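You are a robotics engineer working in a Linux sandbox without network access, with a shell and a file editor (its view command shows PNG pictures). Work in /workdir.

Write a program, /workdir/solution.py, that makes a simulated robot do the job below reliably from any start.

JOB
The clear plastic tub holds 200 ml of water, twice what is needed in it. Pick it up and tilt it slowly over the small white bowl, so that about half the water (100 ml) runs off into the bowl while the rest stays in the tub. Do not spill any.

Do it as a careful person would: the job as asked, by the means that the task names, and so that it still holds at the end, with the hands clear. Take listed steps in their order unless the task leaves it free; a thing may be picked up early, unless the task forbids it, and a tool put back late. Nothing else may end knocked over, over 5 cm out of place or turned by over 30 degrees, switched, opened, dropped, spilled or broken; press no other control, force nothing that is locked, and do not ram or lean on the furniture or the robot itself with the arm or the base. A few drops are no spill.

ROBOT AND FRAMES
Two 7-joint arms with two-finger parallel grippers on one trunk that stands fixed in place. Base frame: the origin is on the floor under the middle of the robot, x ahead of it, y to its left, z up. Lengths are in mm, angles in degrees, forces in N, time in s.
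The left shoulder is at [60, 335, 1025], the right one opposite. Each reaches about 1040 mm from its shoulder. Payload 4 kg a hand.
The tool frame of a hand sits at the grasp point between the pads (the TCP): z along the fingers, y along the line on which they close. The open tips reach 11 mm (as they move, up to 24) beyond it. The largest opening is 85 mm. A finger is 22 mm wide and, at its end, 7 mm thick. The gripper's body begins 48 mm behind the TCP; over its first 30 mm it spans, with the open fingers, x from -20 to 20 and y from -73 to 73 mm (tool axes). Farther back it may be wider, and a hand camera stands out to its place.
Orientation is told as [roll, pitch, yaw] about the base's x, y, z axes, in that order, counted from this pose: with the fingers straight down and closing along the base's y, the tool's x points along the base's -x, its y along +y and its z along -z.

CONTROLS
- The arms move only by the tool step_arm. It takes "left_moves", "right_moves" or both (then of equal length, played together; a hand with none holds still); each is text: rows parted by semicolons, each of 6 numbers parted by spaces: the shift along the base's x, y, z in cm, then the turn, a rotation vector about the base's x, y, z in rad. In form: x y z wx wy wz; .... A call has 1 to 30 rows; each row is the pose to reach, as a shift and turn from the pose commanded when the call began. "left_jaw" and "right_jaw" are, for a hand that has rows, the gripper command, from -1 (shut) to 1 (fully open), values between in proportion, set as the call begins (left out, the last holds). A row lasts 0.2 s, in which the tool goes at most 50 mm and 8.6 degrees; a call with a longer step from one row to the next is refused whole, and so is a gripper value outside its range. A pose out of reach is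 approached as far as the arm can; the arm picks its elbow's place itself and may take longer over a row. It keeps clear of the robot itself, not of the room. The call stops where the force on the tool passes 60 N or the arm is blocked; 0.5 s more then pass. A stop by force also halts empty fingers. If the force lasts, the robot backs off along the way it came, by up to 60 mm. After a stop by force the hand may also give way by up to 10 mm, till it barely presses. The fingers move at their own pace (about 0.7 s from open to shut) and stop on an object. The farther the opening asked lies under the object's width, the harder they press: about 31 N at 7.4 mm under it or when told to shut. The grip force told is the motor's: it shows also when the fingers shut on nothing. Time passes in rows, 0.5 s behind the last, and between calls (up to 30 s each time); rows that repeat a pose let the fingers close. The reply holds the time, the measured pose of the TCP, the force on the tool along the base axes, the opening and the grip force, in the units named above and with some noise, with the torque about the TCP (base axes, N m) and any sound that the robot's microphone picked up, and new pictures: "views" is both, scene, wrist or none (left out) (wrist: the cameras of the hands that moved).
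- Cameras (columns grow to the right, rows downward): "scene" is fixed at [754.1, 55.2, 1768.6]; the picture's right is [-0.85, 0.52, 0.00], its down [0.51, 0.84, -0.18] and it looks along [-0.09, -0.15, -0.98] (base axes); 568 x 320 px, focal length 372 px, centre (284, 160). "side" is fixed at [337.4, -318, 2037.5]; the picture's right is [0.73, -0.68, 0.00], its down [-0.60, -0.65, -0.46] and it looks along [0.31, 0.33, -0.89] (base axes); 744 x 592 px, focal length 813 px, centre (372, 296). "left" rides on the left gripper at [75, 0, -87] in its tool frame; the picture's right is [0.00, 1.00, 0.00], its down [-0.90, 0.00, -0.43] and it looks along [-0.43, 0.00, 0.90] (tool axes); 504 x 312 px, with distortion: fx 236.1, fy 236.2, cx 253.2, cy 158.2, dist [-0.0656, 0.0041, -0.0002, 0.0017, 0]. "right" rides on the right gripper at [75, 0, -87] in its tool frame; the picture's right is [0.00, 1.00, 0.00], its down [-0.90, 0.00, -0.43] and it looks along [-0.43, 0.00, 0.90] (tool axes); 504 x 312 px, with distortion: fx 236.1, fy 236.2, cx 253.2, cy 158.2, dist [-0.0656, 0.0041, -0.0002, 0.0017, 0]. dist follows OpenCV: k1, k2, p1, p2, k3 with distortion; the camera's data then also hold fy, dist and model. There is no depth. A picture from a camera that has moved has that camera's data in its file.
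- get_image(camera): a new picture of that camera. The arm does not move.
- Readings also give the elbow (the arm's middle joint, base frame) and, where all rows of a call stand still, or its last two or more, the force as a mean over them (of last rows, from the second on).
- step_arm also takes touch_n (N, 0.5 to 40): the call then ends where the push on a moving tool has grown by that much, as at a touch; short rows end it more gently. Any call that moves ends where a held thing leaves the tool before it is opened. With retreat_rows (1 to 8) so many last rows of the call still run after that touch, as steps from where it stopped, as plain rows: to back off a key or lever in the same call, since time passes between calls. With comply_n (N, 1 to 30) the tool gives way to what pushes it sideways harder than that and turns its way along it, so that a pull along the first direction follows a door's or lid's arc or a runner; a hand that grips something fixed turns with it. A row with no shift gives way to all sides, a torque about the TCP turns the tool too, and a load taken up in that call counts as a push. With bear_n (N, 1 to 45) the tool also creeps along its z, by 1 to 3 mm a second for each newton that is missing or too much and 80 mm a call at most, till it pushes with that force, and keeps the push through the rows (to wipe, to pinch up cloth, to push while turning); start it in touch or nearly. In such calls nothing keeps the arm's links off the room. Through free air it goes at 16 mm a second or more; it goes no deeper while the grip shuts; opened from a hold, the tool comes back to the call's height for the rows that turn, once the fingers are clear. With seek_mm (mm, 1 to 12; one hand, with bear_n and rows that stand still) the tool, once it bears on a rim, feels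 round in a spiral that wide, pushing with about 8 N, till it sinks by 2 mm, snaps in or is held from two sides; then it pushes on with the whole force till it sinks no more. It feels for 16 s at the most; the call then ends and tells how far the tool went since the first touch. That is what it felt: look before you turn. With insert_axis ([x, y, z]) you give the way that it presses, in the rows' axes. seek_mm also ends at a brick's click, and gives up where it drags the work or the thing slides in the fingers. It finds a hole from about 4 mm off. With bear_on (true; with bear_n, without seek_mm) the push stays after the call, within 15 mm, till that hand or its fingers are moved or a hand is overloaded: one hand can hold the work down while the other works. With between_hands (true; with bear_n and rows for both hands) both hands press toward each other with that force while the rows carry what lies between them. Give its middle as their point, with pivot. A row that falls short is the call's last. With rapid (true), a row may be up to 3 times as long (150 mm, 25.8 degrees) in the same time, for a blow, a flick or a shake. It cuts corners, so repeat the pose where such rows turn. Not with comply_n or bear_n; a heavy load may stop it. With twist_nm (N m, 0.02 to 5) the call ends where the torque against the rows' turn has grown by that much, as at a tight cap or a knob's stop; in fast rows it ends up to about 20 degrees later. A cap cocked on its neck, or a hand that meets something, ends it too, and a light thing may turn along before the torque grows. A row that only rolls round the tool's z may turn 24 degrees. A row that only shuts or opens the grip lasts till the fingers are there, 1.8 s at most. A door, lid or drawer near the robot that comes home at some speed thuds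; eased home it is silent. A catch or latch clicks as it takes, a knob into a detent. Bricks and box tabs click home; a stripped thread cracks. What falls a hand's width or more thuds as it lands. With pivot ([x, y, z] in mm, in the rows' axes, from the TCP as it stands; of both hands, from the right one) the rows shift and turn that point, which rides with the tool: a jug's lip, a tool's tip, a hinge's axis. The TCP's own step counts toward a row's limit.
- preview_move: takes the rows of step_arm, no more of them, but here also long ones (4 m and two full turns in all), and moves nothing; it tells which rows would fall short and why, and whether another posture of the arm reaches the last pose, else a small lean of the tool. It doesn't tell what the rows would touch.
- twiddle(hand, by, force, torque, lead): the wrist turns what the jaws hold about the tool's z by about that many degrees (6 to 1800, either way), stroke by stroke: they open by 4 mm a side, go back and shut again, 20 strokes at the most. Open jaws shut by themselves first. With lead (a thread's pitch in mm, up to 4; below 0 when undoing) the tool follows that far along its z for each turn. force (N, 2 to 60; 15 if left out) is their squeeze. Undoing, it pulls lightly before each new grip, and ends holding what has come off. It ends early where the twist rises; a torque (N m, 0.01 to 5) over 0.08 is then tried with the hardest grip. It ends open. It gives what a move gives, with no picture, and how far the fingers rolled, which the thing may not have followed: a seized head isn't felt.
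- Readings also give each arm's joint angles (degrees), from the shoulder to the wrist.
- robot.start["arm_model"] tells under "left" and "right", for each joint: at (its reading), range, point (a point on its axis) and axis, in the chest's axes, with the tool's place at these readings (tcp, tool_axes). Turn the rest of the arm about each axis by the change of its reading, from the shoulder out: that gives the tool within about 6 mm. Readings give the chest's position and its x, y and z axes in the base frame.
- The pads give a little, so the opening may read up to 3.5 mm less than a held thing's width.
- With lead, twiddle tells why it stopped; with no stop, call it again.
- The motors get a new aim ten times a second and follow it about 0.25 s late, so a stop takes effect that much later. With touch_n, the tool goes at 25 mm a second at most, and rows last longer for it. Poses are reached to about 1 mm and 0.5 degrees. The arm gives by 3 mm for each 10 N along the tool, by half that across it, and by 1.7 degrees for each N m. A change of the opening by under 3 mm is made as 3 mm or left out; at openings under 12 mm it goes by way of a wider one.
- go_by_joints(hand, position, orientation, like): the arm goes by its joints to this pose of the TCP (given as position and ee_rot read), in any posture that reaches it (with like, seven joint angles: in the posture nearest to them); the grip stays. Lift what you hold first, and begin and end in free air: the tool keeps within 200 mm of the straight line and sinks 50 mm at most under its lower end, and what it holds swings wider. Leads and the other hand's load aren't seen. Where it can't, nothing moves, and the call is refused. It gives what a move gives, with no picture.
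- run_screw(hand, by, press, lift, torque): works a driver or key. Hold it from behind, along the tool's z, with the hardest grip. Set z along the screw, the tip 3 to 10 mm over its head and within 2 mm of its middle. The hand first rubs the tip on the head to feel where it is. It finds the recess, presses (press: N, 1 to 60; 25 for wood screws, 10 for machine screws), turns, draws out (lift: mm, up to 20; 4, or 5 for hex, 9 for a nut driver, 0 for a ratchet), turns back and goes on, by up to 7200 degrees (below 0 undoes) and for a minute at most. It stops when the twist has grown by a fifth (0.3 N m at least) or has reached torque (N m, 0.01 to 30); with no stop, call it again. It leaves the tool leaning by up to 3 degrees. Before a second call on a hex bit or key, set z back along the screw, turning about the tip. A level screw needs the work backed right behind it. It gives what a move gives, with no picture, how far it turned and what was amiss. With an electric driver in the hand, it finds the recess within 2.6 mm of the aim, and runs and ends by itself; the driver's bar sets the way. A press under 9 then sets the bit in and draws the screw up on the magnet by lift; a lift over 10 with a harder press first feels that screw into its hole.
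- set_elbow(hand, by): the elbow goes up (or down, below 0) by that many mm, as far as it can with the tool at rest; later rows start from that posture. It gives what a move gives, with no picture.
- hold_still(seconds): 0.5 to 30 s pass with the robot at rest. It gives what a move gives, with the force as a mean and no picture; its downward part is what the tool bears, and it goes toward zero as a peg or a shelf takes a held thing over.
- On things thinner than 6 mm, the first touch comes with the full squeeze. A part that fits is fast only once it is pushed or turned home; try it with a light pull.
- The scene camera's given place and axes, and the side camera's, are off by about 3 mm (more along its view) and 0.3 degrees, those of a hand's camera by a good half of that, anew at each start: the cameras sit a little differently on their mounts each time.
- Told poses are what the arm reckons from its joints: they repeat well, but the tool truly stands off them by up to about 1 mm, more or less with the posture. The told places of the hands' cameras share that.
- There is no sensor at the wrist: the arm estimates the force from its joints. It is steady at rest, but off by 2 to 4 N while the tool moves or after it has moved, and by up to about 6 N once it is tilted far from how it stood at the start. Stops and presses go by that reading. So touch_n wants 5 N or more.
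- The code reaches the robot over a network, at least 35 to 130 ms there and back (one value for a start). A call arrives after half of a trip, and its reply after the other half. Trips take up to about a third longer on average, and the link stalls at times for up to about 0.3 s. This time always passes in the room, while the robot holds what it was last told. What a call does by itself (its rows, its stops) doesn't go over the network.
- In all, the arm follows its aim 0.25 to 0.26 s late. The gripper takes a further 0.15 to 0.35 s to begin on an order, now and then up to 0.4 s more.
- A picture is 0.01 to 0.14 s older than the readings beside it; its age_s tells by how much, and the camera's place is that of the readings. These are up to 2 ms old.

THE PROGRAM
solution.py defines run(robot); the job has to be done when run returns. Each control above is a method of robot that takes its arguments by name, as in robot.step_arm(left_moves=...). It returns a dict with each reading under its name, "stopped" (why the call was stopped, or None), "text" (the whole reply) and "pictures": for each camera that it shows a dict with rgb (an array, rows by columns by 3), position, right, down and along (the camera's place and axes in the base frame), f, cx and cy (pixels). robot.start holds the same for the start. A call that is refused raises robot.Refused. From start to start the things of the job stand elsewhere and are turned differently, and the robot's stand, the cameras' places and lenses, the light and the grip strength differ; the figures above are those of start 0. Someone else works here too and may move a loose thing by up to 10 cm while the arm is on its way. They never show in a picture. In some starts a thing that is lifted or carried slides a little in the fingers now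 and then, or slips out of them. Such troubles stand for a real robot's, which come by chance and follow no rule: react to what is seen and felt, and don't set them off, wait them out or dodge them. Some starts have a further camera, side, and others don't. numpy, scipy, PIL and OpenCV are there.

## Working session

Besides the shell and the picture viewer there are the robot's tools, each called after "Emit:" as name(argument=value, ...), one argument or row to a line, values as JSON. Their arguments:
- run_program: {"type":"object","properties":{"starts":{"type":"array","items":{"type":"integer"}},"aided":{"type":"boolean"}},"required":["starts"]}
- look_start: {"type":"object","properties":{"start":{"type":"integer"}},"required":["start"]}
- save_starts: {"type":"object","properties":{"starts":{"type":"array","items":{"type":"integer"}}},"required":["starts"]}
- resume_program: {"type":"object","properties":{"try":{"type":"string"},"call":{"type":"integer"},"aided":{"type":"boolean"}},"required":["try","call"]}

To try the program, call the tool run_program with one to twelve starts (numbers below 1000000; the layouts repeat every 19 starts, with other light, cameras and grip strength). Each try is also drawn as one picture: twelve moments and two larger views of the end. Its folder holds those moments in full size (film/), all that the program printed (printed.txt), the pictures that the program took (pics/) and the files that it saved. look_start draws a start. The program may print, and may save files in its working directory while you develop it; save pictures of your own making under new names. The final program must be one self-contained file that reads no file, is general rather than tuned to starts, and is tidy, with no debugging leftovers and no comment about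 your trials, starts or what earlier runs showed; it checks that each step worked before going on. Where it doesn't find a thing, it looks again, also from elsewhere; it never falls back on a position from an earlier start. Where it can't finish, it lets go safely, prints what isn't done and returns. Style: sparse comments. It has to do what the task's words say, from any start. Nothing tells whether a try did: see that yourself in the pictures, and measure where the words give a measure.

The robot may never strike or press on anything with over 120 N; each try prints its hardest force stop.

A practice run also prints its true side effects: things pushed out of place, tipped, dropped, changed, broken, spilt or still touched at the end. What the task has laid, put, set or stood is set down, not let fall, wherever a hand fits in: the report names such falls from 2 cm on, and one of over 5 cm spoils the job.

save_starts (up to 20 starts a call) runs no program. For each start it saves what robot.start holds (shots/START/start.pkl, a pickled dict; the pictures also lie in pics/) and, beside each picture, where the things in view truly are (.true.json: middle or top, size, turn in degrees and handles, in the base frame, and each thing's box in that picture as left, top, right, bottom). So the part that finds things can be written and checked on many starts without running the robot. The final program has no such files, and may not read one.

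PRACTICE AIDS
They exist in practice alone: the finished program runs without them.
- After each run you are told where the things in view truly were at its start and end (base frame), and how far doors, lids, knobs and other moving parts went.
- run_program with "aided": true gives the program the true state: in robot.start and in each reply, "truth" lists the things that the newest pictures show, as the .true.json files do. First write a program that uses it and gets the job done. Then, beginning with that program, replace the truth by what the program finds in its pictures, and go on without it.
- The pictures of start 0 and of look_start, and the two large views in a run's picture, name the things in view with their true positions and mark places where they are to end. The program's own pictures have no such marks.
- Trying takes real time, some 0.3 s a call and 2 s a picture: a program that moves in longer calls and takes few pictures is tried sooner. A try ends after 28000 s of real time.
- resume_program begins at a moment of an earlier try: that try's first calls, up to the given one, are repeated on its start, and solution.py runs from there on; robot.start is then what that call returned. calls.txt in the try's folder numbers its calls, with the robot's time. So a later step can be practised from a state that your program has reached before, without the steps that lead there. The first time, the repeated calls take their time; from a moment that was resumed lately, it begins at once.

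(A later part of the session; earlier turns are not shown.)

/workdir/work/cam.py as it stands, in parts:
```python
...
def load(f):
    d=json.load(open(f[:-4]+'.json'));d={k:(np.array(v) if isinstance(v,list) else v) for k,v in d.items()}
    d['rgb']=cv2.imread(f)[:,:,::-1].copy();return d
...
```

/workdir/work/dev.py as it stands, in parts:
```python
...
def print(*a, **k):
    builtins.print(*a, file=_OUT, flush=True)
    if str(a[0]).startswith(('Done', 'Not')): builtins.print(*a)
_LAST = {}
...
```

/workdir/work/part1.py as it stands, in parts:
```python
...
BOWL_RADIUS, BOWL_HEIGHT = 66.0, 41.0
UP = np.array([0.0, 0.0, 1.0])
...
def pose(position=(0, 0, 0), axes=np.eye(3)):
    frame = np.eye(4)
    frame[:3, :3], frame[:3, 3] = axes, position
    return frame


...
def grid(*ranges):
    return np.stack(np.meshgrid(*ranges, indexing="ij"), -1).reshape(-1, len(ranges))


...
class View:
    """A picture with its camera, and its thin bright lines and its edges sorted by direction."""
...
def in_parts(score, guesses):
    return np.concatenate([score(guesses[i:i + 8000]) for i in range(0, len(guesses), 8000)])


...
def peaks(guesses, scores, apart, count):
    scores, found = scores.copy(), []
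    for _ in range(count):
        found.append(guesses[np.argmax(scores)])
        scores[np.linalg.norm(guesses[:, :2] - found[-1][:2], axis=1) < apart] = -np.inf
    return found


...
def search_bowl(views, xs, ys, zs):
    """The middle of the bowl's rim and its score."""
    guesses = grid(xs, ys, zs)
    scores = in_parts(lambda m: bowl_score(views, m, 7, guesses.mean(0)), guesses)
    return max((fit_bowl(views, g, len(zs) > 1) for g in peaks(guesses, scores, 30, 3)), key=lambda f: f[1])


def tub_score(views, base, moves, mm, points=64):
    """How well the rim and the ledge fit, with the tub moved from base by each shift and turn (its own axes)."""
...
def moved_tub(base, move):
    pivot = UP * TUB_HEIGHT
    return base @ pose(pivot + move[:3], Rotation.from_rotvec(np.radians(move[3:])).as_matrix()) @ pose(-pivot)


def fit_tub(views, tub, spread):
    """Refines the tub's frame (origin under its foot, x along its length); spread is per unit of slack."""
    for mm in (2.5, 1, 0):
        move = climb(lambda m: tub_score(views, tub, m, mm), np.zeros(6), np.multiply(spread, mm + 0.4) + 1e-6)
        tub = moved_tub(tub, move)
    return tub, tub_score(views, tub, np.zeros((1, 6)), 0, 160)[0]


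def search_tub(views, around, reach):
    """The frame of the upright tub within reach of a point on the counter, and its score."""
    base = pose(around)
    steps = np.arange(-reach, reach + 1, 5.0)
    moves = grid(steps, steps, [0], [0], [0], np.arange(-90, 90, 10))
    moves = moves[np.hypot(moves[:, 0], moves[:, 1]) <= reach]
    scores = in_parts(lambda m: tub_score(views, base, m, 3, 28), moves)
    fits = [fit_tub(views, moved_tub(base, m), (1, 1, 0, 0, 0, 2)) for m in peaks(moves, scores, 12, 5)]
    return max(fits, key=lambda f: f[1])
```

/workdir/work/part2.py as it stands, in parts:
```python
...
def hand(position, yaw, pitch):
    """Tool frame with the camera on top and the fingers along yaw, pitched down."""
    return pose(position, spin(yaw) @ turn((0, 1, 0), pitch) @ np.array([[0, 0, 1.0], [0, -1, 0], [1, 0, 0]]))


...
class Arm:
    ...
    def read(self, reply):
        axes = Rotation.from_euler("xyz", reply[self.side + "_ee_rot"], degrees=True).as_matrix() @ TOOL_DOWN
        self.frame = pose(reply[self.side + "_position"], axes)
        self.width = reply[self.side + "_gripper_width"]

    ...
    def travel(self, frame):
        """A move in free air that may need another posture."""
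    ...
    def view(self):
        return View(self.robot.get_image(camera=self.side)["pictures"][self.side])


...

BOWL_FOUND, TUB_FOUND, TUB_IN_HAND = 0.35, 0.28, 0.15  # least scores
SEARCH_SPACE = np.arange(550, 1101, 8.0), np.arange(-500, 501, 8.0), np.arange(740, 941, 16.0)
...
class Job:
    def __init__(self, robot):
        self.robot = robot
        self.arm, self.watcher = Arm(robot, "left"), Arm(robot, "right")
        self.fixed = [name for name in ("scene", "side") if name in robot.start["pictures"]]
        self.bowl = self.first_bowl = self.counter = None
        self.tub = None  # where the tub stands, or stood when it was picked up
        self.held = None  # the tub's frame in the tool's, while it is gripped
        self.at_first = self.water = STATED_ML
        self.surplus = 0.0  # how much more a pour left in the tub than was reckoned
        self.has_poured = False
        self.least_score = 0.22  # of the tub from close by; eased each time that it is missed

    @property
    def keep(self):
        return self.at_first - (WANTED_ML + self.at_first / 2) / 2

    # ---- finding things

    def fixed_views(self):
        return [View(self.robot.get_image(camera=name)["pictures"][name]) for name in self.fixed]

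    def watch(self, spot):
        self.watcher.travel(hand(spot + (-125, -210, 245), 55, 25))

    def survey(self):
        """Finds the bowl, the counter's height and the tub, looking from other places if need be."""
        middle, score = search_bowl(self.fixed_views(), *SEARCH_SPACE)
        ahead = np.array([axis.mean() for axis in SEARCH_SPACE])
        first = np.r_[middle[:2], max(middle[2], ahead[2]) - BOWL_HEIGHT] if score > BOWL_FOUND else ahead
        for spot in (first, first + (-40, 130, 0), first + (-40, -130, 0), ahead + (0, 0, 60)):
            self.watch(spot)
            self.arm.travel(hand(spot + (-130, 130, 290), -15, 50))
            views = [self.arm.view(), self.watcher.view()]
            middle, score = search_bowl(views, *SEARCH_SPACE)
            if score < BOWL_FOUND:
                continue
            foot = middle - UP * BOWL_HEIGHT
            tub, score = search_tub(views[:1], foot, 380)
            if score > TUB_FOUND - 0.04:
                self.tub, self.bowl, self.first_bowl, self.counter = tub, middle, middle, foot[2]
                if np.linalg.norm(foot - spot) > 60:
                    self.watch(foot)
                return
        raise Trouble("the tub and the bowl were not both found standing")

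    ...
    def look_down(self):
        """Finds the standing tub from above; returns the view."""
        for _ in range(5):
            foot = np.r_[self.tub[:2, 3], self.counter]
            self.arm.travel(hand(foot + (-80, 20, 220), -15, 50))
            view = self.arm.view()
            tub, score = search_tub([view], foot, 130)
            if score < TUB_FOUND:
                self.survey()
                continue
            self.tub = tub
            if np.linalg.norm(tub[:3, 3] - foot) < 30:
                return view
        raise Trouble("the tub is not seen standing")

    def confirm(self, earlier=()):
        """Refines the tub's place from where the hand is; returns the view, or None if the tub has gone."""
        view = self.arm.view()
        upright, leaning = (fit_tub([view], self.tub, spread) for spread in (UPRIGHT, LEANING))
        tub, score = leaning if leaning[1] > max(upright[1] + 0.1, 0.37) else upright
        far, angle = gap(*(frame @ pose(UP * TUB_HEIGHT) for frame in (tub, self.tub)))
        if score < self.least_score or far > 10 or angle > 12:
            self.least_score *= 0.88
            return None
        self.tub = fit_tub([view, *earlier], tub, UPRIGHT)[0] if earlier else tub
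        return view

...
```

```bash
cd /workdir && cat > work/stat2.py <<'E'
import sys,glob,json
from multiprocessing import Pool
exec(open('work/part1.py').read()+open('work/part2.py').read())
exec(open('work/cam.py').read())
cv2.setNumThreads(1)
def one(d):
    L=sorted(glob.glob(d+'/pics/*_left.png'));R=sorted(glob.glob(d+'/pics/*_right.png'))
    views=[View(load(L[1])),View(load(R[1]))]
    m,s=search_bowl(views,*SEARCH_SPACE);foot=m-UP*BOWL_HEIGHT
    base = pose(foot);reach=380
    steps = np.arange(-reach, reach + 1, 5.0)
    moves = grid(steps, steps, [0], [0], [0], np.arange(-90, 90, 10))
    moves = moves[np.hypot(moves[:, 0], moves[:, 1]) <= reach]
    sl,sr=[in_parts(lambda m: tub_score([v], base, m, 3, 28), moves) for v in views]
    t0=search_tub(views[:1],foot,380)[0]
    out=f'{d[5:]:14s}'
    far=np.linalg.norm(moves[:,:2]+foot[:2]-t0[:2,3],axis=1)
    for name,sc in (('L',sl),('R',sr),('LR',(sl+sr)/2),('min',np.minimum(sl,sr))):
        k=np.argmax(np.where(far>35,sc,-9))
        out+=f' {name} {sc[far<10].max():.2f}/{sc[k]:.2f}'
    rows=[]
    for mv in peaks(moves,sl+sr,12,5):
        fs=[fit_tub([v],moved_tub(base,mv),(1,1,1,0,0,2)) for v in views]
        rows.append((np.linalg.norm(fs[0][0][:2,3]-t0[:2,3]),fs[0][1],fs[1][1],fs[0][0][:2,3]-foot[:2]))
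    T=max((r for r in rows if r[0]<10),key=lambda r:r[1]+r[2],default=(0,0,0,0))
    F=max((r for r in rows if r[0]>35),key=lambda r:r[1]+r[2],default=(0,0,0,np.zeros(2)))
    out+=f' | true {T[1]:.2f}+{T[2]:.2f} false {F[1]:.2f}+{F[2]:.2f} at {F[3].round()}'
    return out
if __name__=='__main__':
    ds=sorted(glob.glob('runs/01[0-3]_start*'))
    with Pool(2) as p:
        for o in p.imap(one,ds):print(o,flush=True)
E
OMP_NUM_THREADS=1 OPENBLAS_NUM_THREADS=1 python work/stat2.py
```

```text
010_start40    L 0.25/0.17 R 0.29/0.19 LR 0.27/0.13 min 0.25/0.12 | true 0.49+0.46 false 0.15+0.26 at [106. 172.]
010_start41    L 0.34/0.17 R 0.28/0.20 LR 0.31/0.13 min 0.28/0.12 | true 0.52+0.40 false 0.00+0.00 at [0. 0.]
010_start42    L 0.30/0.19 R 0.29/0.21 LR 0.27/0.17 min 0.25/0.16 | true 0.42+0.45 false 0.29+0.26 at [119.  -2.]
010_start45    L 0.23/0.17 R 0.19/0.21 LR 0.18/0.14 min 0.16/0.12 | true 0.39+0.29 false 0.26+0.27 at [108. 155.]
010_start48    L 0.29/0.18 R 0.34/0.21 LR 0.27/0.15 min 0.23/0.13 | true 0.52+0.54 false 0.21+0.29 at [ 92. 130.]
010_start50    L 0.30/0.18 R 0.31/0.20 LR 0.31/0.15 min 0.30/0.13 | true 0.49+0.49 false 0.23+0.29 at [101. 107.]
010_start51    L 0.33/0.19 R 0.30/0.21 LR 0.30/0.16 min 0.27/0.15 | true 0.63+0.48 false 0.30+0.26 at [64.  1.]
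010_start52    L 0.29/0.17 R 0.27/0.20 LR 0.25/0.15 min 0.24/0.13 | true 0.50+0.41 false 0.27+0.26 at [120.  64.]
010_start53    L 0.30/0.19 R 0.28/0.18 LR 0.28/0.14 min 0.25/0.13 | true 0.51+0.44 false 0.18+0.26 at [ 57. 205.]
010_start54    L 0.29/0.19 R 0.27/0.20 LR 0.22/0.14 min 0.18/0.13 | true 0.54+0.42 false 0.27+0.27 at [ 83. 144.]
010_start56    L 0.36/0.19 R 0.23/0.21 LR 0.25/0.15 min 0.19/0.12 | true 0.55+0.39 false 0.18+0.27 at [120. 211.]
010_start6     L 0.31/0.20 R 0.26/0.22 LR 0.28/0.15 min 0.26/0.15 | true 0.54+0.43 false 0.24+0.28 at [ 98. 178.]
011_start58    L 0.36/0.20 R 0.21/0.20 LR 0.25/0.14 min 0.21/0.12 | true 0.50+0.27 false 0.18+0.29 at [ 31. 192.]
011_start61    L 0.26/0.20 R 0.27/0.20 LR 0.24/0.16 min 0.23/0.13 | true 0.45+0.45 false 0.30+0.26 at [120.  -3.]
011_start64    L 0.27/0.18 R 0.17/0.21 LR 0.18/0.14 min 0.12/0.13 | true 0.33+0.25 false 0.32+0.21 at [114.  11.]
011_start68    L 0.23/0.18 R 0.15/0.20 LR 0.17/0.15 min 0.14/0.14 | true 0.39+0.28 false 0.15+0.27 at [ 99. 163.]
011_start71    L 0.26/0.16 R 0.25/0.20 LR 0.21/0.15 min 0.19/0.12 | true 0.42+0.38 false 0.29+0.25 at [114.  24.]
011_start75    L 0.27/0.19 R 0.22/0.21 LR 0.22/0.15 min 0.19/0.12 | true 0.51+0.37 false 0.24+0.29 at [120. 163.]
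012_start1000  L 0.29/0.18 R 0.32/0.20 LR 0.29/0.14 min 0.29/0.13 | true 0.45+0.51 false 0.25+0.29 at [68. 85.]
012_start1001  L 0.33/0.17 R 0.21/0.19 LR 0.27/0.13 min 0.21/0.11 | true 0.55+0.31 false 0.24+0.19 at [66. 17.]
012_start1002  L 0.33/0.16 R 0.22/0.19 LR 0.27/0.13 min 0.21/0.12 | true 0.50+0.34 false 0.26+0.28 at [105. 176.]
012_start1003  L 0.24/0.19 R 0.33/0.19 LR 0.28/0.14 min 0.24/0.13 | true 0.48+0.55 false 0.16+0.29 at [ 93. 139.]
012_start1004  L 0.26/0.17 R 0.29/0.19 LR 0.27/0.14 min 0.26/0.12 | true 0.48+0.48 false 0.24+0.28 at [ 88. 140.]
012_start1005  L 0.20/0.19 R 0.19/0.20 LR 0.16/0.14 min 0.16/0.13 | true 0.34+0.43 false 0.17+0.28 at [109. 146.]
012_start1006  L 0.36/0.19 R 0.18/0.19 LR 0.25/0.14 min 0.17/0.12 | true 0.52+0.34 false 0.24+0.27 at [125. 165.]
012_start1007  L 0.29/0.21 R 0.19/0.20 LR 0.21/0.15 min 0.15/0.13 | true 0.38+0.34 false 0.35+0.24 at [119.  31.]
012_start1008  L 0.35/0.18 R 0.23/0.20 LR 0.28/0.15 min 0.23/0.13 | true 0.49+0.34 false 0.18+0.32 at [ 37. 189.]
012_start1009  L 0.31/0.18 R 0.27/0.19 LR 0.29/0.13 min 0.27/0.12 | true 0.52+0.38 false 0.16+0.25 at [111. 189.]
013_start1010  L 0.31/0.18 R 0.29/0.20 LR 0.23/0.14 min 0.20/0.12 | true 0.44+0.42 false 0.14+0.27 at [ 88. 177.]
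013_start1011  L 0.28/0.18 R 0.23/0.20 LR 0.22/0.13 min 0.18/0.12 | true 0.39+0.37 false 0.23+0.26 at [115.  89.]
013_start1012  L 0.32/0.17 R 0.31/0.21 LR 0.30/0.15 min 0.28/0.14 | true 0.46+0.47 false 0.33+0.23 at [122.  32.]
013_start1013  L 0.29/0.19 R 0.27/0.22 LR 0.28/0.14 min 0.27/0.12 | true 0.54+0.44 false 0.23+0.28 at [ 96. 179.]
013_start1014  L 0.26/0.21 R 0.17/0.20 LR 0.19/0.14 min 0.17/0.13 | true 0.43+0.29 false 0.35+0.16 at [128. -14.]
013_start1015  L 0.33/0.20 R 0.30/0.20 LR 0.32/0.15 min 0.30/0.14 | true 0.50+0.49 false 0.28+0.28 at [116. 176.]
013_start1016  L 0.22/0.18 R 0.16/0.20 LR 0.15/0.13 min 0.14/0.12 | true 0.37+0.36 false 0.28+0.26 at [122. 165.]
013_start1017  L 0.33/0.18 R 0.24/0.19 LR 0.25/0.13 min 0.21/0.11 | true 0.58+0.42 false 0.16+0.27 at [ 79. 115.]
013_start1018  L 0.28/0.17 R 0.05/0.18 LR 0.15/0.14 min 0.05/0.12 | true 0.42+0.10 false 0.27+0.19 at [83. 20.]
013_start1019  L 0.35/0.20 R 0.30/0.21 LR 0.33/0.14 min 0.30/0.13 | true 0.47+0.50 false 0.25+0.28 at [ 98. 116.]
013_start1020  L 0.37/0.19 R 0.26/0.20 LR 0.29/0.14 min 0.23/0.13 | true 0.58+0.42 false 0.29+0.23 at [67. -1.]
013_start1021  L 0.30/0.18 R 0.24/0.18 LR 0.25/0.13 min 0.20/0.11 | true 0.45+0.37 false 0.25+0.27 at [120. 171.]
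```

```bash
cd /workdir && cat work/dev.py; cat work/corrupt.py; head -30 runs/010_start45/dev.txt | cut -c1-200
```

```text
# ================= development wrapper
import pickle, traceback, os
np.set_printoptions(precision=1, suppress=True, linewidth=200)
_LOG = []
import builtins
_OUT = open('dev.txt', 'w')
def print(*a, **k):
    builtins.print(*a, file=_OUT, flush=True)
    if str(a[0]).startswith(('Done', 'Not')): builtins.print(*a)
_LAST = {}
def _d(t):
    return '%s y%.1f t%.1f' % (t[:3, 3] + t[:3, 2] * 67, yaw_of(t), np.degrees(np.arccos(min(1, t[2, 2]))))
def _wrap(cls, name, show):
    f = getattr(cls, name) if cls else globals()[name]
    def g(*a, **k):
        r = f(*a, **k)
        print('%5.1f %s: %s' % (_LAST.get('t', 0), name, show(a, r)), flush=True)
        return r
    setattr(cls, name, g) if cls else globals().__setitem__(name, g)
def _tr():
    t = _LAST.get('tub'); return ' TRUE %s y%s t%s' % (t['centre'], t['yaw'], t['tilt']) if t else ''
_check = Job.check_hold
def _hold(j, *a, **k):
    seen = []
    view = j.arm.view
    j.arm.view = lambda: (seen.append(view()), seen[-1])[1]
    try:
        _check(j, *a, **k)
    finally:
        del j.arm.view
        if j.held is None or not seen:
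            print('%5.1f hold: GONE' % _LAST['t'] + _tr())
        else:
            t = j.held_tub(); h = j.held
            _LOG.append(('hold', seen[0].cam, j.arm.frame, j.held))
            print('%5.1f hold: %s sc%.2f in %s %s w%.1f ml%.0f' % (_LAST['t'], _d(t), tub_score(seen, t, np.zeros((1, 6)), 0)[0], np.linalg.inv(h)[:3, 3], Rotation.from_matrix(h[:3, :3] @ hand((0, 0, 0), 0, 15)[:3, :3]).as_rotvec(degrees=True), j.arm.width, j.water) + _tr(), flush=True)
Job.check_hold = _hold
def _conf(a, r):
    if r: _LOG.append(('confirm', r.cam, a[0].tub))
    return ('%s sc%.2f' % (_d(a[0].tub), tub_score([r], a[0].tub, np.zeros((1, 6)), 0)[0]) if r else 'GONE') + _tr()
_wrap(None, 'search_bowl', lambda a, r: '%s %.2f' % r)
_wrap(None, 'search_tub', lambda a, r: '%s %.2f' % (_d(r[0]), r[1]) + _tr())
_wrap(None, 'water_level', lambda a, r: '%s %s' % (r, r and round(volume_below(r))))
_wrap(Job, 'confirm', _conf)
_wrap(Job, 'plan_turn', lambda a, r: (r[0], r[1] is not None and r[1][:3, 3], r[2], r[3]))
_wrap(Job, 'pouring_yaw', lambda a, r: r)
_wrap(Job, 'free_place', lambda a, r: r[:3, 3] - a[0].tub[:3, 3])
_wrap(Arm, 'grip', lambda a, r: (a[1], a[0].width))
class _Spy:
    def __init__(s, r): s.r = r; s.start = r.start; s.Refused = r.Refused
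    def __getattr__(s, n):
        def f(**k):
            o = getattr(s.r, n)(**k)
            if 'time_s' in o:
                _LAST['t'] = o['time_s']
                ex = [l for l in o['text'].split('\n') if not l.startswith(('left', 'right', 'chest', 'time'))]
                if o['stopped'] or ex: print('   !!', o['time_s'], n, ex or o['stopped'])
                _LOG.append(('move', {a: b for a, b in o.items() if a not in ('pictures', 'truth', 'text')}))
            for t in o.get('truth', []):
                if t['name'] == 'food tub': _LAST['tub'] = t
            return o
        return f
_run = run
_tilt = Job.tilt
def run(robot):
    _init = Job.__init__
    def init(s, r): _init(s, r); _LAST['job'] = s
    Job.__init__ = init
    try:
        _run(_Spy(robot))
    finally:
        pickle.dump(_LOG, open('log.pkl', 'wb'))

# falsifies a belief once, as if the thing had been moved just then
_N = {}
def _after(name, nth, mode, act):
    f = getattr(Job, name)
    def g(j, *a, **k):
        r = f(j, *a, **k)
        key = name, nth, mode
        _N[key] = _N.get(key, 0) + 1
        if _N[key] == nth and MODES.get(round(_LAST['tub0'][0])) == mode:
            act(j); print('CORRUPT', mode)
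        return r
    setattr(Job, name, g)
MODES = {879: 'A', 888: 'B', 912: 'C', 847: 'D', 833: 'E', 859: 'F'}
def _tub(by):
    def act(j): j.tub = shifted(j.tub, by)
    return act
def _bowl(by):
    def act(j): j.bowl = j.bowl + by
    return act
_after('look_down', 1, 'A', _tub((30, 70, 0)))
_after('confirm', 1, 'B', _tub((45, -30, 0)))
_after('track_bowl', 2, 'C', _bowl((-30, 80, 0)))
_after('track_bowl', 2, 'D', _bowl((20, -70, 0)))
_after('look_down', 1, 'E', _tub((20, -35, 0)))
_after('survey', 1, 'F', _tub((-40, -90, 0)))
_sv = Job.__init__
def _init0(j, r):
    _sv(j, r); _LAST['tub0'] = [t for t in r.start['truth'] if t['name'] == 'food tub'][0]['centre']
Job.__init__ = _init0
  0.0 search_bowl: [819.3 -62.4 839.6] 0.60
 12.1 search_bowl: [814.8 -62.7 840.4] 0.58
 12.1 search_tub: [842.2 102.  866.4] y-30.6 t0.0 0.30 TRUE [847.0, 104.0, 867.0] y-31.0 t0
 12.1 search_bowl: [817.1 -63.3 840.4] 0.64
 18.5 search_tub: [843.7 102.3 866.4] y-31.3 t0.0 0.38 TRUE [847.0, 104.0, 867.0] y-31.0 t0
 23.3 confirm: [847.  100.6 860.7] y-31.6 t0.0 sc0.31 TRUE [847.0, 104.0, 867.0] y-31.0 t0
 25.9 confirm: [848.1  99.9 861.2] y-31.5 t0.0 sc0.29 TRUE [847.0, 104.0, 867.0] y-31.0 t0
 25.9 water_level: 50.0 195
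 29.8 confirm: [847.5 100.1 862.3] y-31.6 t0.0 sc0.38 TRUE [847.0, 104.0, 867.0] y-31.0 t0
 32.5 grip: (0, 57.4)
 34.9 hold: [847.1  99.6 892.2] y-31.9 t0.7 sc0.37 in [-8.8  1.4 69. ] [-0.5 -0.5 -0.1] w57.4 ml195 TRUE [847.0, 103.0, 898.0] y-31.0 t0
 34.9 search_bowl: [817.1 -63.3 840.4] 0.64
 34.9 pouring_yaw: -25
 40.0 hold: [787.7  70.1 892.4] y-24.7 t0.3 sc0.39 in [-8.2  1.6 69. ] [-0.3 -0.7 -0.5] w57.4 ml195 TRUE [788.0, 73.0, 897.0] y-25.0 t0
 40.0 search_bowl: [817.2 -63.2 840.4] 0.64
 45.3 hold: [790.5  45.2 901.2] y-21.4 t29.7 sc0.34 in [-8.1  1.2 69.7] [ 0.1 -0.7 -0.4] w57.4 ml195 TRUE [790.0, 45.0, 907.0] y-22.0 t30
 45.3 search_bowl: [817.1 -63.4 840.4] 0.64
 50.6 hold: [793.4  25.6 892.5] y-12.4 t58.6 sc0.31 in [-8.4  1.1 69.2] [-1.1 -0.5 -0. ] w57.4 ml195 TRUE [793.0, 23.0, 897.0] y-12.0 t59
 50.6 search_bowl: [817.1 -63.4 840.4] 0.64
 60.6 hold: [793.3  24.8 890.7] y-5.5 t70.1 sc0.32 in [-8.5  0.7 69.5] [ 0.3 -0.7  0.1] w57.4 ml155 TRUE [793.0, 21.0, 894.0] y-6.0 t70
 60.6 search_bowl: [817.1 -63.5 840.4] 0.62
 64.9 hold: [792.1  23.2 889.8] y-5.4 t72.1 sc0.33 in [-8.   1.7 69. ] [-1.5 -0.5 -0.4] w57.4 ml126 TRUE [793.0, 20.0, 894.0] y-5.0 t72
 64.9 search_bowl: [817.1 -63.6 840.4] 0.61
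 72.1 hold: [794.2  23.2 892.4] y-2.9 t76.1 sc0.30 in [-9.   0.  69.7] [ 1.3 -0.6  0.5] w57.4 ml85 TRUE [793.0, 19.0, 895.0] y-4.0 t75
 81.5 hold: [788.5  70.  894. ] y-26.2 t1.7 sc0.39 in [-8.6  1.6 68.9] [-0.4 -0.6 -0.5] w57.4 ml85 TRUE [788.0, 73.0, 899.0] y-26.0 t1
 81.5 search_bowl: [817.1 -63.5 840.4] 0.64
 81.5 free_place: [0. 0. 0.]
 85.6 hold: [847.2  99.7 891.5] y-31.0 t0.3 sc0.36 in [-8.6  1.6 68.7] [-0.2 -0.5 -0.4] w57.4 ml85 TRUE [847.0, 103.0, 897.0] y-31.0 t1
 92.2 grip: (85, 85.1)
 96.5 search_bowl: [817.1 -63.5 840.4] 0.63
```

```bash
cd /workdir && for d in runs/010_* runs/011_*; do echo "$d conf: $(grep confirm: $d/dev.txt | grep -o 'sc[0-9.]*\|GONE' | tr -d 'sc' | sort | head -3 | tr '\n' ' ') hold: $(grep hold: $d/dev.txt | grep -o 'sc[0-9.]*' | tr -d 'sc' | sort | head -3 | tr '\n' ' ') lev: $(grep water_level $d/dev.txt | cut -d: -f2 | tr '\n' ';')"; done
```

```text
runs/010_start40 conf: 0.38 0.39 0.40  hold: 0.36 0.36 0.37  lev:  51.25 200; 51.25 200; 26.25 97;
runs/010_start41 conf: 0.36 0.37 0.41  hold: 0.31 0.35 0.35  lev:  52.0 204; 27.5 103;
runs/010_start42 conf: 0.37 0.37 0.37  hold: 0.34 0.36 0.36  lev:  50.75 198; 50.75 198; 50.75 198; 23.75 87;
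runs/010_start45 conf: 0.29 0.29 0.31  hold: 0.30 0.31 0.32  lev:  50.0 195; 24.0 88;
runs/010_start48 conf: 0.27 0.27 0.32  hold: 0.30 0.30 0.31  lev:  52.0 204; 28.25 106;
runs/010_start50 conf: 0.31 0.32 0.32  hold: 0.35 0.36 0.36  lev:  51.25 200; 26.25 97;
runs/010_start51 conf: 0.48 0.52 0.52  hold: 0.27 0.31 0.31  lev:  51.25 200; 26.0 96;
runs/010_start52 conf: 0.30 0.31 0.32  hold: 0.31 0.32 0.32  lev:  51.0 199; 50.75 198; 26.0 96;
runs/010_start53 conf: 0.31 0.34 0.35  hold: 0.29 0.31 0.33  lev:  51.25 200; 26.0 96;
runs/010_start54 conf: 0.19 0.35 0.35  hold: 0.30 0.32 0.32  lev:  51.75 202; 25.75 95;
runs/010_start56 conf: 0.36 0.39 0.41  hold: 0.37 0.38 0.38  lev:  50.75 198; 26.25 97;
runs/010_start6 conf: 0.43 0.46 0.48  hold: 0.29 0.30 0.34  lev:  50.75 198; 24.5 90;
runs/011_start58 conf: 0.26 0.27 0.35  hold: 0.25 0.30 0.34  lev:  51.0 199; 25.25 93;
runs/011_start61 conf: 0.35 0.38 0.44  hold: 0.29 0.30 0.31  lev:  50.75 198; 26.5 98;
runs/011_start64 conf: 0.25 0.26 0.26  hold: 0.12 0.24 0.27  lev:  50.5 197; 50.75 198; 27.0 101;
runs/011_start68 conf: 0.27 0.28 0.28  hold: 0.14 0.14 0.19  lev:  51.0 199; 51.0 199; 25.75 95;
runs/011_start71 conf: 0.30 0.31 0.32  hold: 0.13 0.15 0.27  lev:  51.5 201; 26.5 98;
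runs/011_start75 conf: 0.35 0.37 0.41  hold: 0.32 0.33 0.33  lev:  51.75 202; 27.5 103;
```

```bash
cd /workdir && cp work/part1.py work/part1_v3.py && cp work/part2.py work/part2_v3.py && python - <<'E'
p=open('work/part1.py').read()
old='''    fits = [fit_tub(views, moved_tub(base, m), (1, 1, 0, 0, 0, 2)) for m in peaks(moves, scores, 12, 5)]
'''
new='''    # The height is left free, as the camera may sit off its told place along its view.
    fits = [fit_tub(views, moved_tub(base, m), (1, 1, 1.4, 0, 0, 2)) for m in peaks(moves, scores, 12, 7)]
'''
assert old in p;p=p.replace(old,new);open('work/part1.py','w').write(p)
p=open('work/part2.py').read()
def rep(a,b):
    global p
    assert p.count(a)==1,a
    p=p.replace(a,b)
rep('BOWL_FOUND, TUB_FOUND, TUB_IN_HAND = 0.35, 0.28, 0.15  # least scores','BOWL_FOUND, TUB_FOUND, TUB_CLOSE_BY, TUB_IN_HAND = 0.35, 0.35, 0.22, 0.15  # least scores')
rep('''        self.least_score = 0.22  # of the tub from close by; eased each time that it is missed
''','''        self.misses = 0  # after each look that finds nothing, the next is from elsewhere and a little less strict
''')
rep('''    # ---- finding things

''','''    # ---- finding things

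    def passes(self, score, least):
        passed = score * min(1 + 0.07 * self.misses, 1.3) > least
        self.misses += not passed
        return passed

''')
rep('''        for spot in (first, first + (-40, 130, 0), first + (-40, -130, 0), ahead + (0, 0, 60)):
            self.watch(spot)
''','''        spots = first, first + (-40, 130, 0), first + (-40, -130, 0), ahead + (0, 0, 60)
        for _ in range(2 * len(spots)):
            spot = spots[self.misses % len(spots)]
            self.watch(spot)
''')
rep('''            if score < BOWL_FOUND:
                continue
            foot = middle - UP * BOWL_HEIGHT
            tub, score = search_tub(views[:1], foot, 380)
            if score > TUB_FOUND - 0.04:
''','''            foot = middle - UP * BOWL_HEIGHT
            tub, score = search_tub(views[:1], foot, 380) if score > BOWL_FOUND else (None, 0)
            if self.passes(score, TUB_FOUND):
''')
rep('''        for _ in range(5):
            foot = np.r_[self.tub[:2, 3], self.counter]
            self.arm.travel(hand(foot + (-80, 20, 220), -15, 50))
''','''        for _ in range(6):
            foot = np.r_[self.tub[:2, 3], self.counter]
            self.arm.travel(hand(foot + (-80, (20, 60, -20)[self.misses % 3], 220), -15, 50))
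''')
rep('''            if score < TUB_FOUND:
                self.survey()
''','''            if not self.passes(score, TUB_FOUND):
                self.survey()
''')
rep('''        if score < self.least_score or far > 10 or angle > 12:
            self.least_score *= 0.88
            return None
''','''        if not self.passes(score * (far < 10 + min(self.misses, 4) and angle < 12), TUB_CLOSE_BY):
            return None
''')
open('work/part2.py','w').write(p)
E
cat work/part1.py work/part2.py > solution.py; python -c "import ast;ast.parse(open('solution.py').read())"; awk 'length>120' solution.py
cat > work/stress.py <<'E'
import sys,glob,json
from multiprocessing import Pool
exec(open('work/part1.py').read()+open('work/part2.py').read())
exec(open('work/cam.py').read())
cv2.setNumThreads(1)
def bad(f,d,blur):
    c=load(f);c['position']=c['position']+d*c['along']
    if blur:c['rgb']=cv2.GaussianBlur(c['rgb'],(0,0),blur)
    return View(c)
def one(d):
    L=sorted(glob.glob(d+'/pics/*_left.png'));R=sorted(glob.glob(d+'/pics/*_right.png'))
    out=f'{d[5:]:14s}';ref=None
    for off,blur in ((0,0),(5,0),(-5,0),(0,.6)):
        views=[bad(L[1],off,blur),View(load(R[1]))]
        m,s=search_bowl(views,*SEARCH_SPACE);foot=m-UP*BOWL_HEIGHT
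        t,s1=search_tub(views[:1],foot,380)
        if ref is None:ref=t
        t2,s2=search_tub([bad(L[2],off,blur)],np.r_[ref[:2,3],foot[2]],130)
        e=lambda t:'*' if np.linalg.norm(t[:2,3]-ref[:2,3])>15 else ' '
        out+=f'| {s:.2f} {s1:.2f}{e(t)} {s2:.2f}{e(t2)}{t2[2,3]-800:+3.0f} '
    return out
if __name__=='__main__':
    ds=sorted(glob.glob('runs/01[23]_start*'))+['runs/011_start64','runs/011_start68','runs/011_start71','runs/010_start45','runs/010_start54']
    with Pool(2) as p:
        for o in p.imap(one,ds):print(o,flush=True)
E
OMP_NUM_THREADS=1 OPENBLAS_NUM_THREADS=1 timeout 570 python work/stress.py
```

```text
012_start1000 | 0.61 0.45  0.57  -2 | 0.59 0.45  0.57  -7 | 0.61 0.45  0.57  +3 | 0.60 0.39  0.53  -2 
012_start1001 | 0.57 0.55  0.52  -4 | 0.56 0.55  0.52  -9 | 0.58 0.55  0.52  +1 | 0.56 0.48  0.47  -4 
012_start1002 | 0.57 0.50  0.46  -2 | 0.57 0.50  0.46  -7 | 0.56 0.50  0.46  +3 | 0.57 0.46  0.41  -2 
012_start1003 | 0.49 0.48  0.62  +2 | 0.52 0.48  0.62  -3 | 0.47 0.48  0.62  +7 | 0.49 0.43  0.57  +2 
012_start1004 | 0.65 0.49  0.54  -2 | 0.65 0.49  0.54  -7 | 0.63 0.49  0.54  +3 | 0.64 0.43  0.49  -2 
012_start1005 | 0.64 0.34  0.44  +2 | 0.65 0.34  0.44  -3 | 0.62 0.34  0.44  +6 | 0.63 0.29* 0.39  +2 
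012_start1006 | 0.61 0.52  0.53  +1 | 0.61 0.52  0.53  -4 | 0.59 0.52  0.53  +6 | 0.60 0.46  0.47  +1 
012_start1007 | 0.59 0.38  0.46  +1 | 0.60 0.38  0.46  -4 | 0.57 0.38  0.46  +6 | 0.59 0.33  0.41  +1 
012_start1008 | 0.62 0.49  0.55  -0 | 0.61 0.49  0.55  -5 | 0.61 0.49  0.55  +4 | 0.60 0.45  0.50  -1 
012_start1009 | 0.51 0.52  0.51  -1 | 0.51 0.52  0.51  -6 | 0.49 0.52  0.51  +3 | 0.50 0.47  0.47  -2 
013_start1010 | 0.53 0.44  0.46  -2 | 0.54 0.44  0.46  -7 | 0.51 0.44  0.46  +3 | 0.52 0.39  0.42  -3 
013_start1011 | 0.52 0.39  0.52  +3 | 0.54 0.39  0.52  -2 | 0.49 0.39  0.52  +8 | 0.52 0.34  0.48  +3 
013_start1012 | 0.59 0.46  0.62  -1 | 0.59 0.46  0.62  -6 | 0.58 0.46  0.62  +4 | 0.58 0.40  0.57  -1 
013_start1013 | 0.59 0.54  0.55  +1 | 0.61 0.54  0.55  -4 | 0.56 0.54  0.55  +6 | 0.59 0.46  0.48  +1 
013_start1014 | 0.64 0.43  0.59  +0 | 0.64 0.43  0.59  -5 | 0.62 0.43  0.59  +5 | 0.63 0.36  0.53  -0 
013_start1015 | 0.63 0.50  0.60  +0 | 0.64 0.50  0.60  -4 | 0.61 0.50  0.60  +5 | 0.62 0.43  0.56  +0 
013_start1016 | 0.59 0.37  0.43  -6 | 0.57 0.37  0.43 -11 | 0.60 0.37  0.43  -1 | 0.58 0.32  0.38  -7 
013_start1017 | 0.63 0.58  0.59  +2 | 0.65 0.58  0.59  -2 | 0.59 0.58  0.59  +7 | 0.62 0.52  0.52  +2 
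013_start1018 | 0.56 0.42  0.51  -3 | 0.55 0.42  0.51  -8 | 0.54 0.42  0.51  +2 | 0.55 0.36  0.45  -3 
013_start1019 | 0.64 0.47  0.60  -0 | 0.66 0.47  0.60  -5 | 0.62 0.47  0.60  +4 | 0.64 0.41  0.55  -1 
013_start1020 | 0.65 0.58  0.59  -3 | 0.65 0.58  0.59  -7 | 0.63 0.58  0.59  +2 | 0.64 0.51  0.52  -3 
013_start1021 | 0.59 0.45  0.41  -2 | 0.58 0.45  0.41  -7 | 0.60 0.45  0.41  +2 | 0.59 0.42  0.38  -3 
011_start64   | 0.57 0.33  0.48  +4 | 0.57 0.33  0.48  -1 | 0.55 0.33  0.48  +9 | 0.56 0.30* 0.44  +4 
011_start68   | 0.60 0.39  0.46  +1 | 0.61 0.39  0.46  -4 | 0.58 0.39  0.46  +5 | 0.59 0.33  0.41  +0 
011_start71   | 0.54 0.42  0.40  -2 | 0.53 0.42  0.40  -7 | 0.54 0.42  0.40  +3 | 0.54 0.39  0.36  -2 
010_start45   | 0.58 0.39  0.54  -6 | 0.55 0.39  0.54 -11 | 0.60 0.40  0.54  -1 | 0.57 0.35  0.49  -7 
010_start54   | 0.55 0.54  0.56  +5 | 0.59 0.54  0.56  +0 | 0.51 0.54  0.56 +10 | 0.56 0.46  0.51  +5 
```

```bash
cd /workdir; grep -h "TRUE" runs/010_start54/dev.txt | head -1; grep -h TRUE runs/011_start68/dev.txt | head -1; cat > work/offcam.py <<'E'

# extra camera error along the view, and forced earlier misses
_MODES = {847: (4, 0), 841: (6, 2), 833: (-9, 1), 912: (-6, 3), 872: (9, 1), TUB54: (-4, 0)}
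_vi = View.__init__
def _view(s, picture):
    if 'dist' in picture:
        picture = dict(picture); picture['position'] = np.array(picture['position']) + _LAST['mode'][0] * np.array(picture['along'])
    _vi(s, picture)
View.__init__ = _view
_ji = Job.__init__
def _init0(j, r):
    _ji(j, r)
    x = round([t for t in r.start['truth'] if t['name'] == 'food tub'][0]['centre'][0])
    _LAST['mode'] = _MODES.get(x, (0, 0)); j.misses = _LAST['mode'][1]
    print('MODE', x, _LAST['mode'])
Job.__init__ = _init0
E
x=$(grep -h "TRUE" runs/010_start54/dev.txt | head -1 | sed 's/.*TRUE \[\([0-9]*\).*/\1/'); sed -i "s/TUB54/$x/" work/offcam.py; grep _MODES work/offcam.py | head -1; cat work/part1.py work/part2.py work/dev.py work/offcam.py > solution.py
```

```text
 12.5 search_tub: [873.7 194.6 867.6] y-74.5 t0.0 0.50 TRUE [870.0, 193.0, 867.0] y-75.0 t0
 13.4 search_tub: [913.3 157.5 864.6] y-8.0 t0.0 0.38 TRUE [912.0, 154.0, 867.0] y172.0 t0
_MODES = {847: (4, 0), 841: (6, 2), 833: (-9, 1), 912: (-6, 3), 872: (9, 1), 870: (-4, 0)}
```

Emit:
run_program(
  starts=[1016,1005,54,45,48,1021,68,1013],
  aided=true,
)

```text
start 1016: the program ran to its end; ended at 200 s after 111 calls; force stops 0; side effects: none; picture: runs/014_start1016/film.png
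truly, at the start (base frame, mm): food tub middle [920.0, 141.0, 867.0], turned -108.0 degrees; small bowl middle [867.0, -78.0, 821.0], turned 122.0 degrees
truly, at the end (base frame, mm): food tub middle [866.0, 80.0, 867.0], turned 174.0 degrees; small bowl middle [867.0, -78.0, 821.0], turned 122.0 degrees; cup peg middle [992.0, 148.0, 886.0], turned -90.0 degrees; vacuum flask middle [1073.0, 160.0, 967.0], turned 153.0 degrees; flask cap middle [1080.0, 103.0, 849.0], turned -90.0 degrees; deep plate middle [1111.0, -45.0, 941.0], turned -86.0 degrees; heater spout middle [1170.0, -267.0, 940.0], turned to 0.0 degrees (shut 0.0, open 16.0); dish rack middle [1120.0, 32.0, 903.0], turned -90.0 degrees
truly, parts that move: heater spout turns from 0 (shut) to 16 (open) degrees: 0 at the start, 0 to 0 on the way, 0 at the end; top sink drawer slides from 0 (shut) to 340 (open) mm: 0 at the start, 0 to 0 on the way, 0 at the end; right burner knob turns from 0 (shut) to 150 (open) degrees: 0 at the start, 0 to 0 on the way, 0 at the end; drip tray spout turns from -30 (shut) to 30 (open) degrees: -0 at the start, -0 to -0 on the way, -0 at the end; middle sink drawer slides from 0 (shut) to 340 (open) mm: 0 at the start, 0 to 0 on the way, 0 at the end
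Done. About 97 ml were poured and 107 ml are in the tub.

start 1005: the program ran to its end; ended at 142 s after 77 calls; force stops 0; side effects: none; picture: runs/014_start1005/film.png
truly, at the start (base frame, mm): food tub middle [910.0, 124.0, 867.0], turned 58.0 degrees; small bowl middle [884.0, -45.0, 821.0], turned -176.0 degrees
truly, at the end (base frame, mm): food tub middle [900.0, 123.0, 867.0], turned 28.0 degrees; small bowl middle [884.0, -45.0, 821.0], turned -176.0 degrees; cup peg middle [992.0, 148.0, 886.0], turned -90.0 degrees; vacuum flask middle [1073.0, 160.0, 967.0], turned 153.0 degrees; deep plate middle [1111.0, -45.0, 941.0], turned -86.0 degrees; flask cap middle [1080.0, 103.0, 849.0], turned -90.0 degrees; dish rack middle [1120.0, 32.0, 903.0], turned -90.0 degrees; deep plate middle [1150.0, -44.0, 943.0], turned -87.0 degrees; top sink drawer middle [964.0, 30.0, 666.0], slid to 0.0 (shut 0.0, open 340.0); drip tray middle [1110.0, 31.0, 817.0], turned -90.0 degrees; heater spout middle [1170.0, -267.0, 940.0], turned to 0.0 degrees (shut 0.0, open 16.0); drip tray spout middle [1102.0, -159.0, 805.0], turned to -0.0 degrees (shut -30.0, open 30.0); hot water lever middle [1182.0, -202.0, 1171.0], turned to 0.0 degrees (shut 0.0, open 80.0)
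truly, parts that move: heater spout turns from 0 (shut) to 16 (open) degrees: 0 at the start, 0 to 0 on the way, 0 at the end; hot water lever turns from 0 (shut) to 80 (open) degrees: 0 at the start, 0 to 0 on the way, 0 at the end; drip tray spout turns from -30 (shut) to 30 (open) degrees: -0 at the start, -0 to -0 on the way, -0 at the end; top sink drawer slides from 0 (shut) to 340 (open) mm: 0 at the start, 0 to 0 on the way, 0 at the end; right burner knob turns from 0 (shut) to 150 (open) degrees: 0 at the start, 0 to 0 on the way, 0 at the end; water temperature dial turns from -55 (shut) to 55 (open) degrees: -15 at the start, -15 to -15 on the way, -15 at the end; middle sink drawer slides from 0 (shut) to 340 (open) mm: 0 at the start, 0 to 0 on the way, 0 at the end
Done. About 100 ml were poured and 101 ml are in the tub.

start 54: the program ran to its end; ended at 145 s after 77 calls; force stops 0; side effects: none; picture: runs/014_start54/film.png
truly, at the start (base frame, mm): food tub middle [870.0, 193.0, 867.0], turned -75.0 degrees; small bowl middle [901.0, 5.0, 821.0], turned 105.0 degrees
truly, at the end (base frame, mm): food tub middle [883.0, 197.0, 867.0], turned -43.0 degrees; small bowl middle [901.0, 5.0, 821.0], turned 105.0 degrees; cup peg middle [992.0, 198.0, 886.0], turned -90.0 degrees; vacuum flask middle [1073.0, 209.0, 967.0], turned 153.0 degrees; deep plate middle [1111.0, 5.0, 941.0], turned -86.0 degrees; heater spout middle [1170.0, -217.0, 940.0], turned to 0.0 degrees (shut 0.0, open 16.0); flask cap middle [1080.0, 153.0, 849.0], turned -90.0 degrees; right burner knob middle [804.0, 361.0, 625.0], turned to 0.0 degrees (shut 0.0, open 150.0); drip tray spout middle [1102.0, -110.0, 805.0], turned to -0.0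 degrees (shut -30.0, open 30.0); hot water lever middle [1182.0, -152.0, 1171.0], turned to 0.0 degrees (shut 0.0, open 80.0); deep plate middle [1150.0, 6.0, 943.0], turned -87.0 degrees; frying pan middle [913.0, 626.0, 791.0], turned -170.0 degrees
truly, parts that move: heater spout turns from 0 (shut) to 16 (open) degrees: 0 at the start, 0 to 0 on the way, 0 at the end; drip tray spout turns from -30 (shut) to 30 (open) degrees: -0 at the start, -0 to -0 on the way, -0 at the end; hot water lever turns from 0 (shut) to 80 (open) degrees: 0 at the start, 0 to 0 on the way, 0 at the end; top sink drawer slides from 0 (shut) to 340 (open) mm: 0 at the start, 0 to 0 on the way, 0 at the end; right burner knob turns from 0 (shut) to 150 (open) degrees: 0 at the start, 0 to 0 on the way, 0 at the end; water temperature dial turns from -55 (shut) to 55 (open) degrees: -15 at the start, -15 to -15 on the way, -15 at the end
Done. About 102 ml were poured and 99 ml are in the tub.

start 45: the program ran to its end; ended at 117 s after 65 calls; force stops 0; side effects: none; picture: runs/014_start45/film.png
truly, at the start (base frame, mm): food tub middle [847.0, 104.0, 867.0], turned -31.0 degrees; small bowl middle [819.0, -63.0, 821.0], turned 53.0 degrees
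truly, at the end (base frame, mm): food tub middle [848.0, 104.0, 867.0], turned -31.0 degrees; small bowl middle [819.0, -63.0, 821.0], turned 53.0 degrees; cup peg middle [942.0, 148.0, 886.0], turned -90.0 degrees; vacuum flask middle [1023.0, 159.0, 967.0], turned 153.0 degrees; flask cap middle [1030.0, 103.0, 849.0], turned -90.0 degrees; right burner knob middle [754.0, 311.0, 625.0], turned to 0.0 degrees (shut 0.0, open 150.0); dish rack middle [1070.0, 32.0, 903.0], turned -90.0 degrees; deep plate middle [1061.0, -45.0, 941.0], turned -86.0 degrees; heater spout middle [1120.0, -267.0, 940.0], turned to 0.0 degrees (shut 0.0, open 16.0); top sink drawer middle [914.0, 30.0, 666.0], slid to 0.0 (shut 0.0, open 340.0); drip tray middle [1060.0, 30.0, 817.0], turned -90.0 degrees; drip tray spout middle [1052.0, -160.0, 805.0], turned to -0.0 degrees (shut -30.0, open 30.0)
truly, parts that move: heater spout turns from 0 (shut) to 16 (open) degrees: 0 at the start, 0 to 0 on the way, 0 at the end; drip tray spout turns from -30 (shut) to 30 (open) degrees: -0 at the start, -0 to -0 on the way, -0 at the end; top sink drawer slides from 0 (shut) to 340 (open) mm: 0 at the start, 0 to 0 on the way, 0 at the end; right burner knob turns from 0 (shut) to 150 (open) degrees: 0 at the start, 0 to 0 on the way, 0 at the end; middle sink drawer slides from 0 (shut) to 340 (open) mm: 0 at the start, 0 to 0 on the way, 0 at the end
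Done. About 105 ml were poured and 90 ml are in the tub.

start 48: the program ran to its end; ended at 140 s after 72 calls; force stops 0; side effects: none; picture: runs/014_start48/film.png
truly, at the start (base frame, mm): food tub middle [841.0, 128.0, 867.0], turned 96.0 degrees; small bowl middle [904.0, -27.0, 821.0], turned 173.0 degrees
truly, at the end (base frame, mm): food tub middle [854.0, 126.0, 867.0], turned 136.0 degrees; small bowl middle [904.0, -27.0, 821.0], turned 173.0 degrees; cup peg middle [992.0, 148.0, 886.0], turned -90.0 degrees; vacuum flask middle [1073.0, 159.0, 967.0], turned 153.0 degrees; deep plate middle [1111.0, -45.0, 941.0], turned -86.0 degrees; right burner knob middle [804.0, 311.0, 625.0], turned to 0.0 degrees (shut 0.0, open 150.0); heater spout middle [1170.0, -267.0, 940.0], turned to 0.0 degrees (shut 0.0, open 16.0); flask cap middle [1080.0, 103.0, 849.0], turned -90.0 degrees; drip tray spout middle [1102.0, -160.0, 805.0], turned to -0.0 degrees (shut -30.0, open 30.0); hot water lever middle [1182.0, -202.0, 1171.0], turned to 0.0 degrees (shut 0.0, open 80.0); deep plate middle [1150.0, -44.0, 943.0], turned -87.0 degrees
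truly, parts that move: heater spout turns from 0 (shut) to 16 (open) degrees: 0 at the start, 0 to 0 on the way, 0 at the end; drip tray spout turns from -30 (shut) to 30 (open) degrees: -0 at the start, -0 to -0 on the way, -0 at the end; hot water lever turns from 0 (shut) to 80 (open) degrees: 0 at the start, 0 to 0 on the way, 0 at the end; top sink drawer slides from 0 (shut) to 340 (open) mm: 0 at the start, 0 to 0 on the way, 0 at the end; right burner knob turns from 0 (shut) to 150 (open) degrees: 0 at the start, 0 to 0 on the way, 0 at the end; middle sink drawer slides from 0 (shut) to 340 (open) mm: 0 at the start, 0 to 0 on the way, 0 at the end
Done. About 102 ml were poured and 97 ml are in the tub.

start 1021: the program ran to its end; ended at 153 s after 86 calls; force stops 0; side effects: none; picture: runs/014_start1021/film.png
truly, at the start (base frame, mm): food tub middle [833.0, 148.0, 867.0], turned -88.0 degrees; small bowl middle [867.0, -84.0, 821.0], turned 180.0 degrees
truly, at the end (base frame, mm): food tub middle [845.0, 149.0, 867.0], turned -43.0 degrees; small bowl middle [867.0, -84.0, 821.0], turned 180.0 degrees; cup peg middle [992.0, 148.0, 886.0], turned -90.0 degrees; vacuum flask middle [1073.0, 159.0, 967.0], turned 153.0 degrees; right burner knob middle [804.0, 311.0, 625.0], turned to 0.0 degrees (shut 0.0, open 150.0); flask cap middle [1080.0, 103.0, 849.0], turned -90.0 degrees; heater spout middle [1170.0, -267.0, 940.0], turned to 0.0 degrees (shut 0.0, open 16.0)
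truly, parts that move: heater spout turns from 0 (shut) to 16 (open) degrees: 0 at the start, 0 to 0 on the way, 0 at the end; right burner knob turns from 0 (shut) to 150 (open) degrees: 0 at the start, 0 to 0 on the way, 0 at the end; top sink drawer slides from 0 (shut) to 340 (open) mm: 0 at the start, 0 to 0 on the way, 0 at the end; drip tray spout turns from -30 (shut) to 30 (open) degrees: -0 at the start, -0 to -0 on the way, -0 at the end
Done. About 95 ml were poured and 103 ml are in the tub.

start 68: the program ran to its end; ended at 143 s after 80 calls; force stops 0; side effects: none; picture: runs/014_start68/film.png
truly, at the start (base frame, mm): food tub middle [912.0, 154.0, 867.0], turned 172.0 degrees; small bowl middle [885.0, -71.0, 821.0], turned -129.0 degrees
truly, at the end (base frame, mm): food tub middle [913.0, 153.0, 867.0], turned 172.0 degrees; small bowl middle [885.0, -71.0, 821.0], turned -129.0 degrees; cup peg middle [992.0, 148.0, 886.0], turned -90.0 degrees; vacuum flask middle [1073.0, 159.0, 967.0], turned 153.0 degrees; flask cap middle [1080.0, 103.0, 849.0], turned -90.0 degrees; right burner knob middle [804.0, 311.0, 625.0], turned to 0.0 degrees (shut 0.0, open 150.0); heater spout middle [1170.0, -267.0, 940.0], turned to 0.0 degrees (shut 0.0, open 16.0); dish rack middle [1120.0, 32.0, 903.0], turned -90.0 degrees; deep plate middle [1111.0, -45.0, 941.0], turned -86.0 degrees; drip tray spout middle [1102.0, -160.0, 805.0], turned to -0.0 degrees (shut -30.0, open 30.0)
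truly, parts that move: heater spout turns from 0 (shut) to 16 (open) degrees: 0 at the start, 0 to 0 on the way, 0 at the end; drip tray spout turns from -30 (shut) to 30 (open) degrees: -0 at the start, -0 to -0 on the way, -0 at the end; right burner knob turns from 0 (shut) to 150 (open) degrees: 0 at the start, 0 to 0 on the way, 0 at the end; top sink drawer slides from 0 (shut) to 340 (open) mm: 0 at the start, 0 to 0 on the way, 0 at the end; spray trigger turns from 0 (shut) to 24 (open) degrees: -0 at the start, -0 to -0 on the way, -0 at the end; water temperature dial turns from -55 (shut) to 55 (open) degrees: -15 at the start, -15 to -15 on the way, -15 at the end
Done. About 105 ml were poured and 92 ml are in the tub.

start 1013: the program ran to its end; ended at 156 s after 81 calls; force stops 0; side effects: none; picture: runs/014_start1013/film.png
truly, at the start (base frame, mm): food tub middle [872.0, 68.0, 867.0], turned 83.0 degrees; small bowl middle [942.0, -93.0, 821.0], turned -5.0 degrees
truly, at the end (base frame, mm): food tub middle [887.0, 64.0, 867.0], turned 25.0 degrees; small bowl middle [942.0, -93.0, 821.0], turned -5.0 degrees; cup peg middle [1042.0, 148.0, 886.0], turned -90.0 degrees; heater spout middle [1220.0, -267.0, 940.0], turned to 0.0 degrees (shut 0.0, open 16.0); deep plate middle [1161.0, -45.0, 941.0], turned -86.0 degrees; vacuum flask middle [1123.0, 160.0, 967.0], turned 153.0 degrees; drip tray spout middle [1152.0, -159.0, 805.0], turned to -0.0 degrees (shut -30.0, open 30.0); flask cap middle [1130.0, 103.0, 849.0], turned -90.0 degrees
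truly, parts that move: drip tray spout turns from -30 (shut) to 30 (open) degrees: -0 at the start, -0 to -0 on the way, -0 at the end; heater spout turns from 0 (shut) to 16 (open) degrees: 0 at the start, 0 to 0 on the way, 0 at the end; top sink drawer slides from 0 (shut) to 340 (open) mm: 0 at the start, 0 to 0 on the way, 0 at the end; right burner knob turns from 0 (shut) to 150 (open) degrees: 0 at the start, 0 to 0 on the way, 0 at the end; middle sink drawer slides from 0 (shut) to 340 (open) mm: 0 at the start, 0 to 0 on the way, 0 at the end
Done. About 99 ml were poured and 104 ml are in the tub.
```

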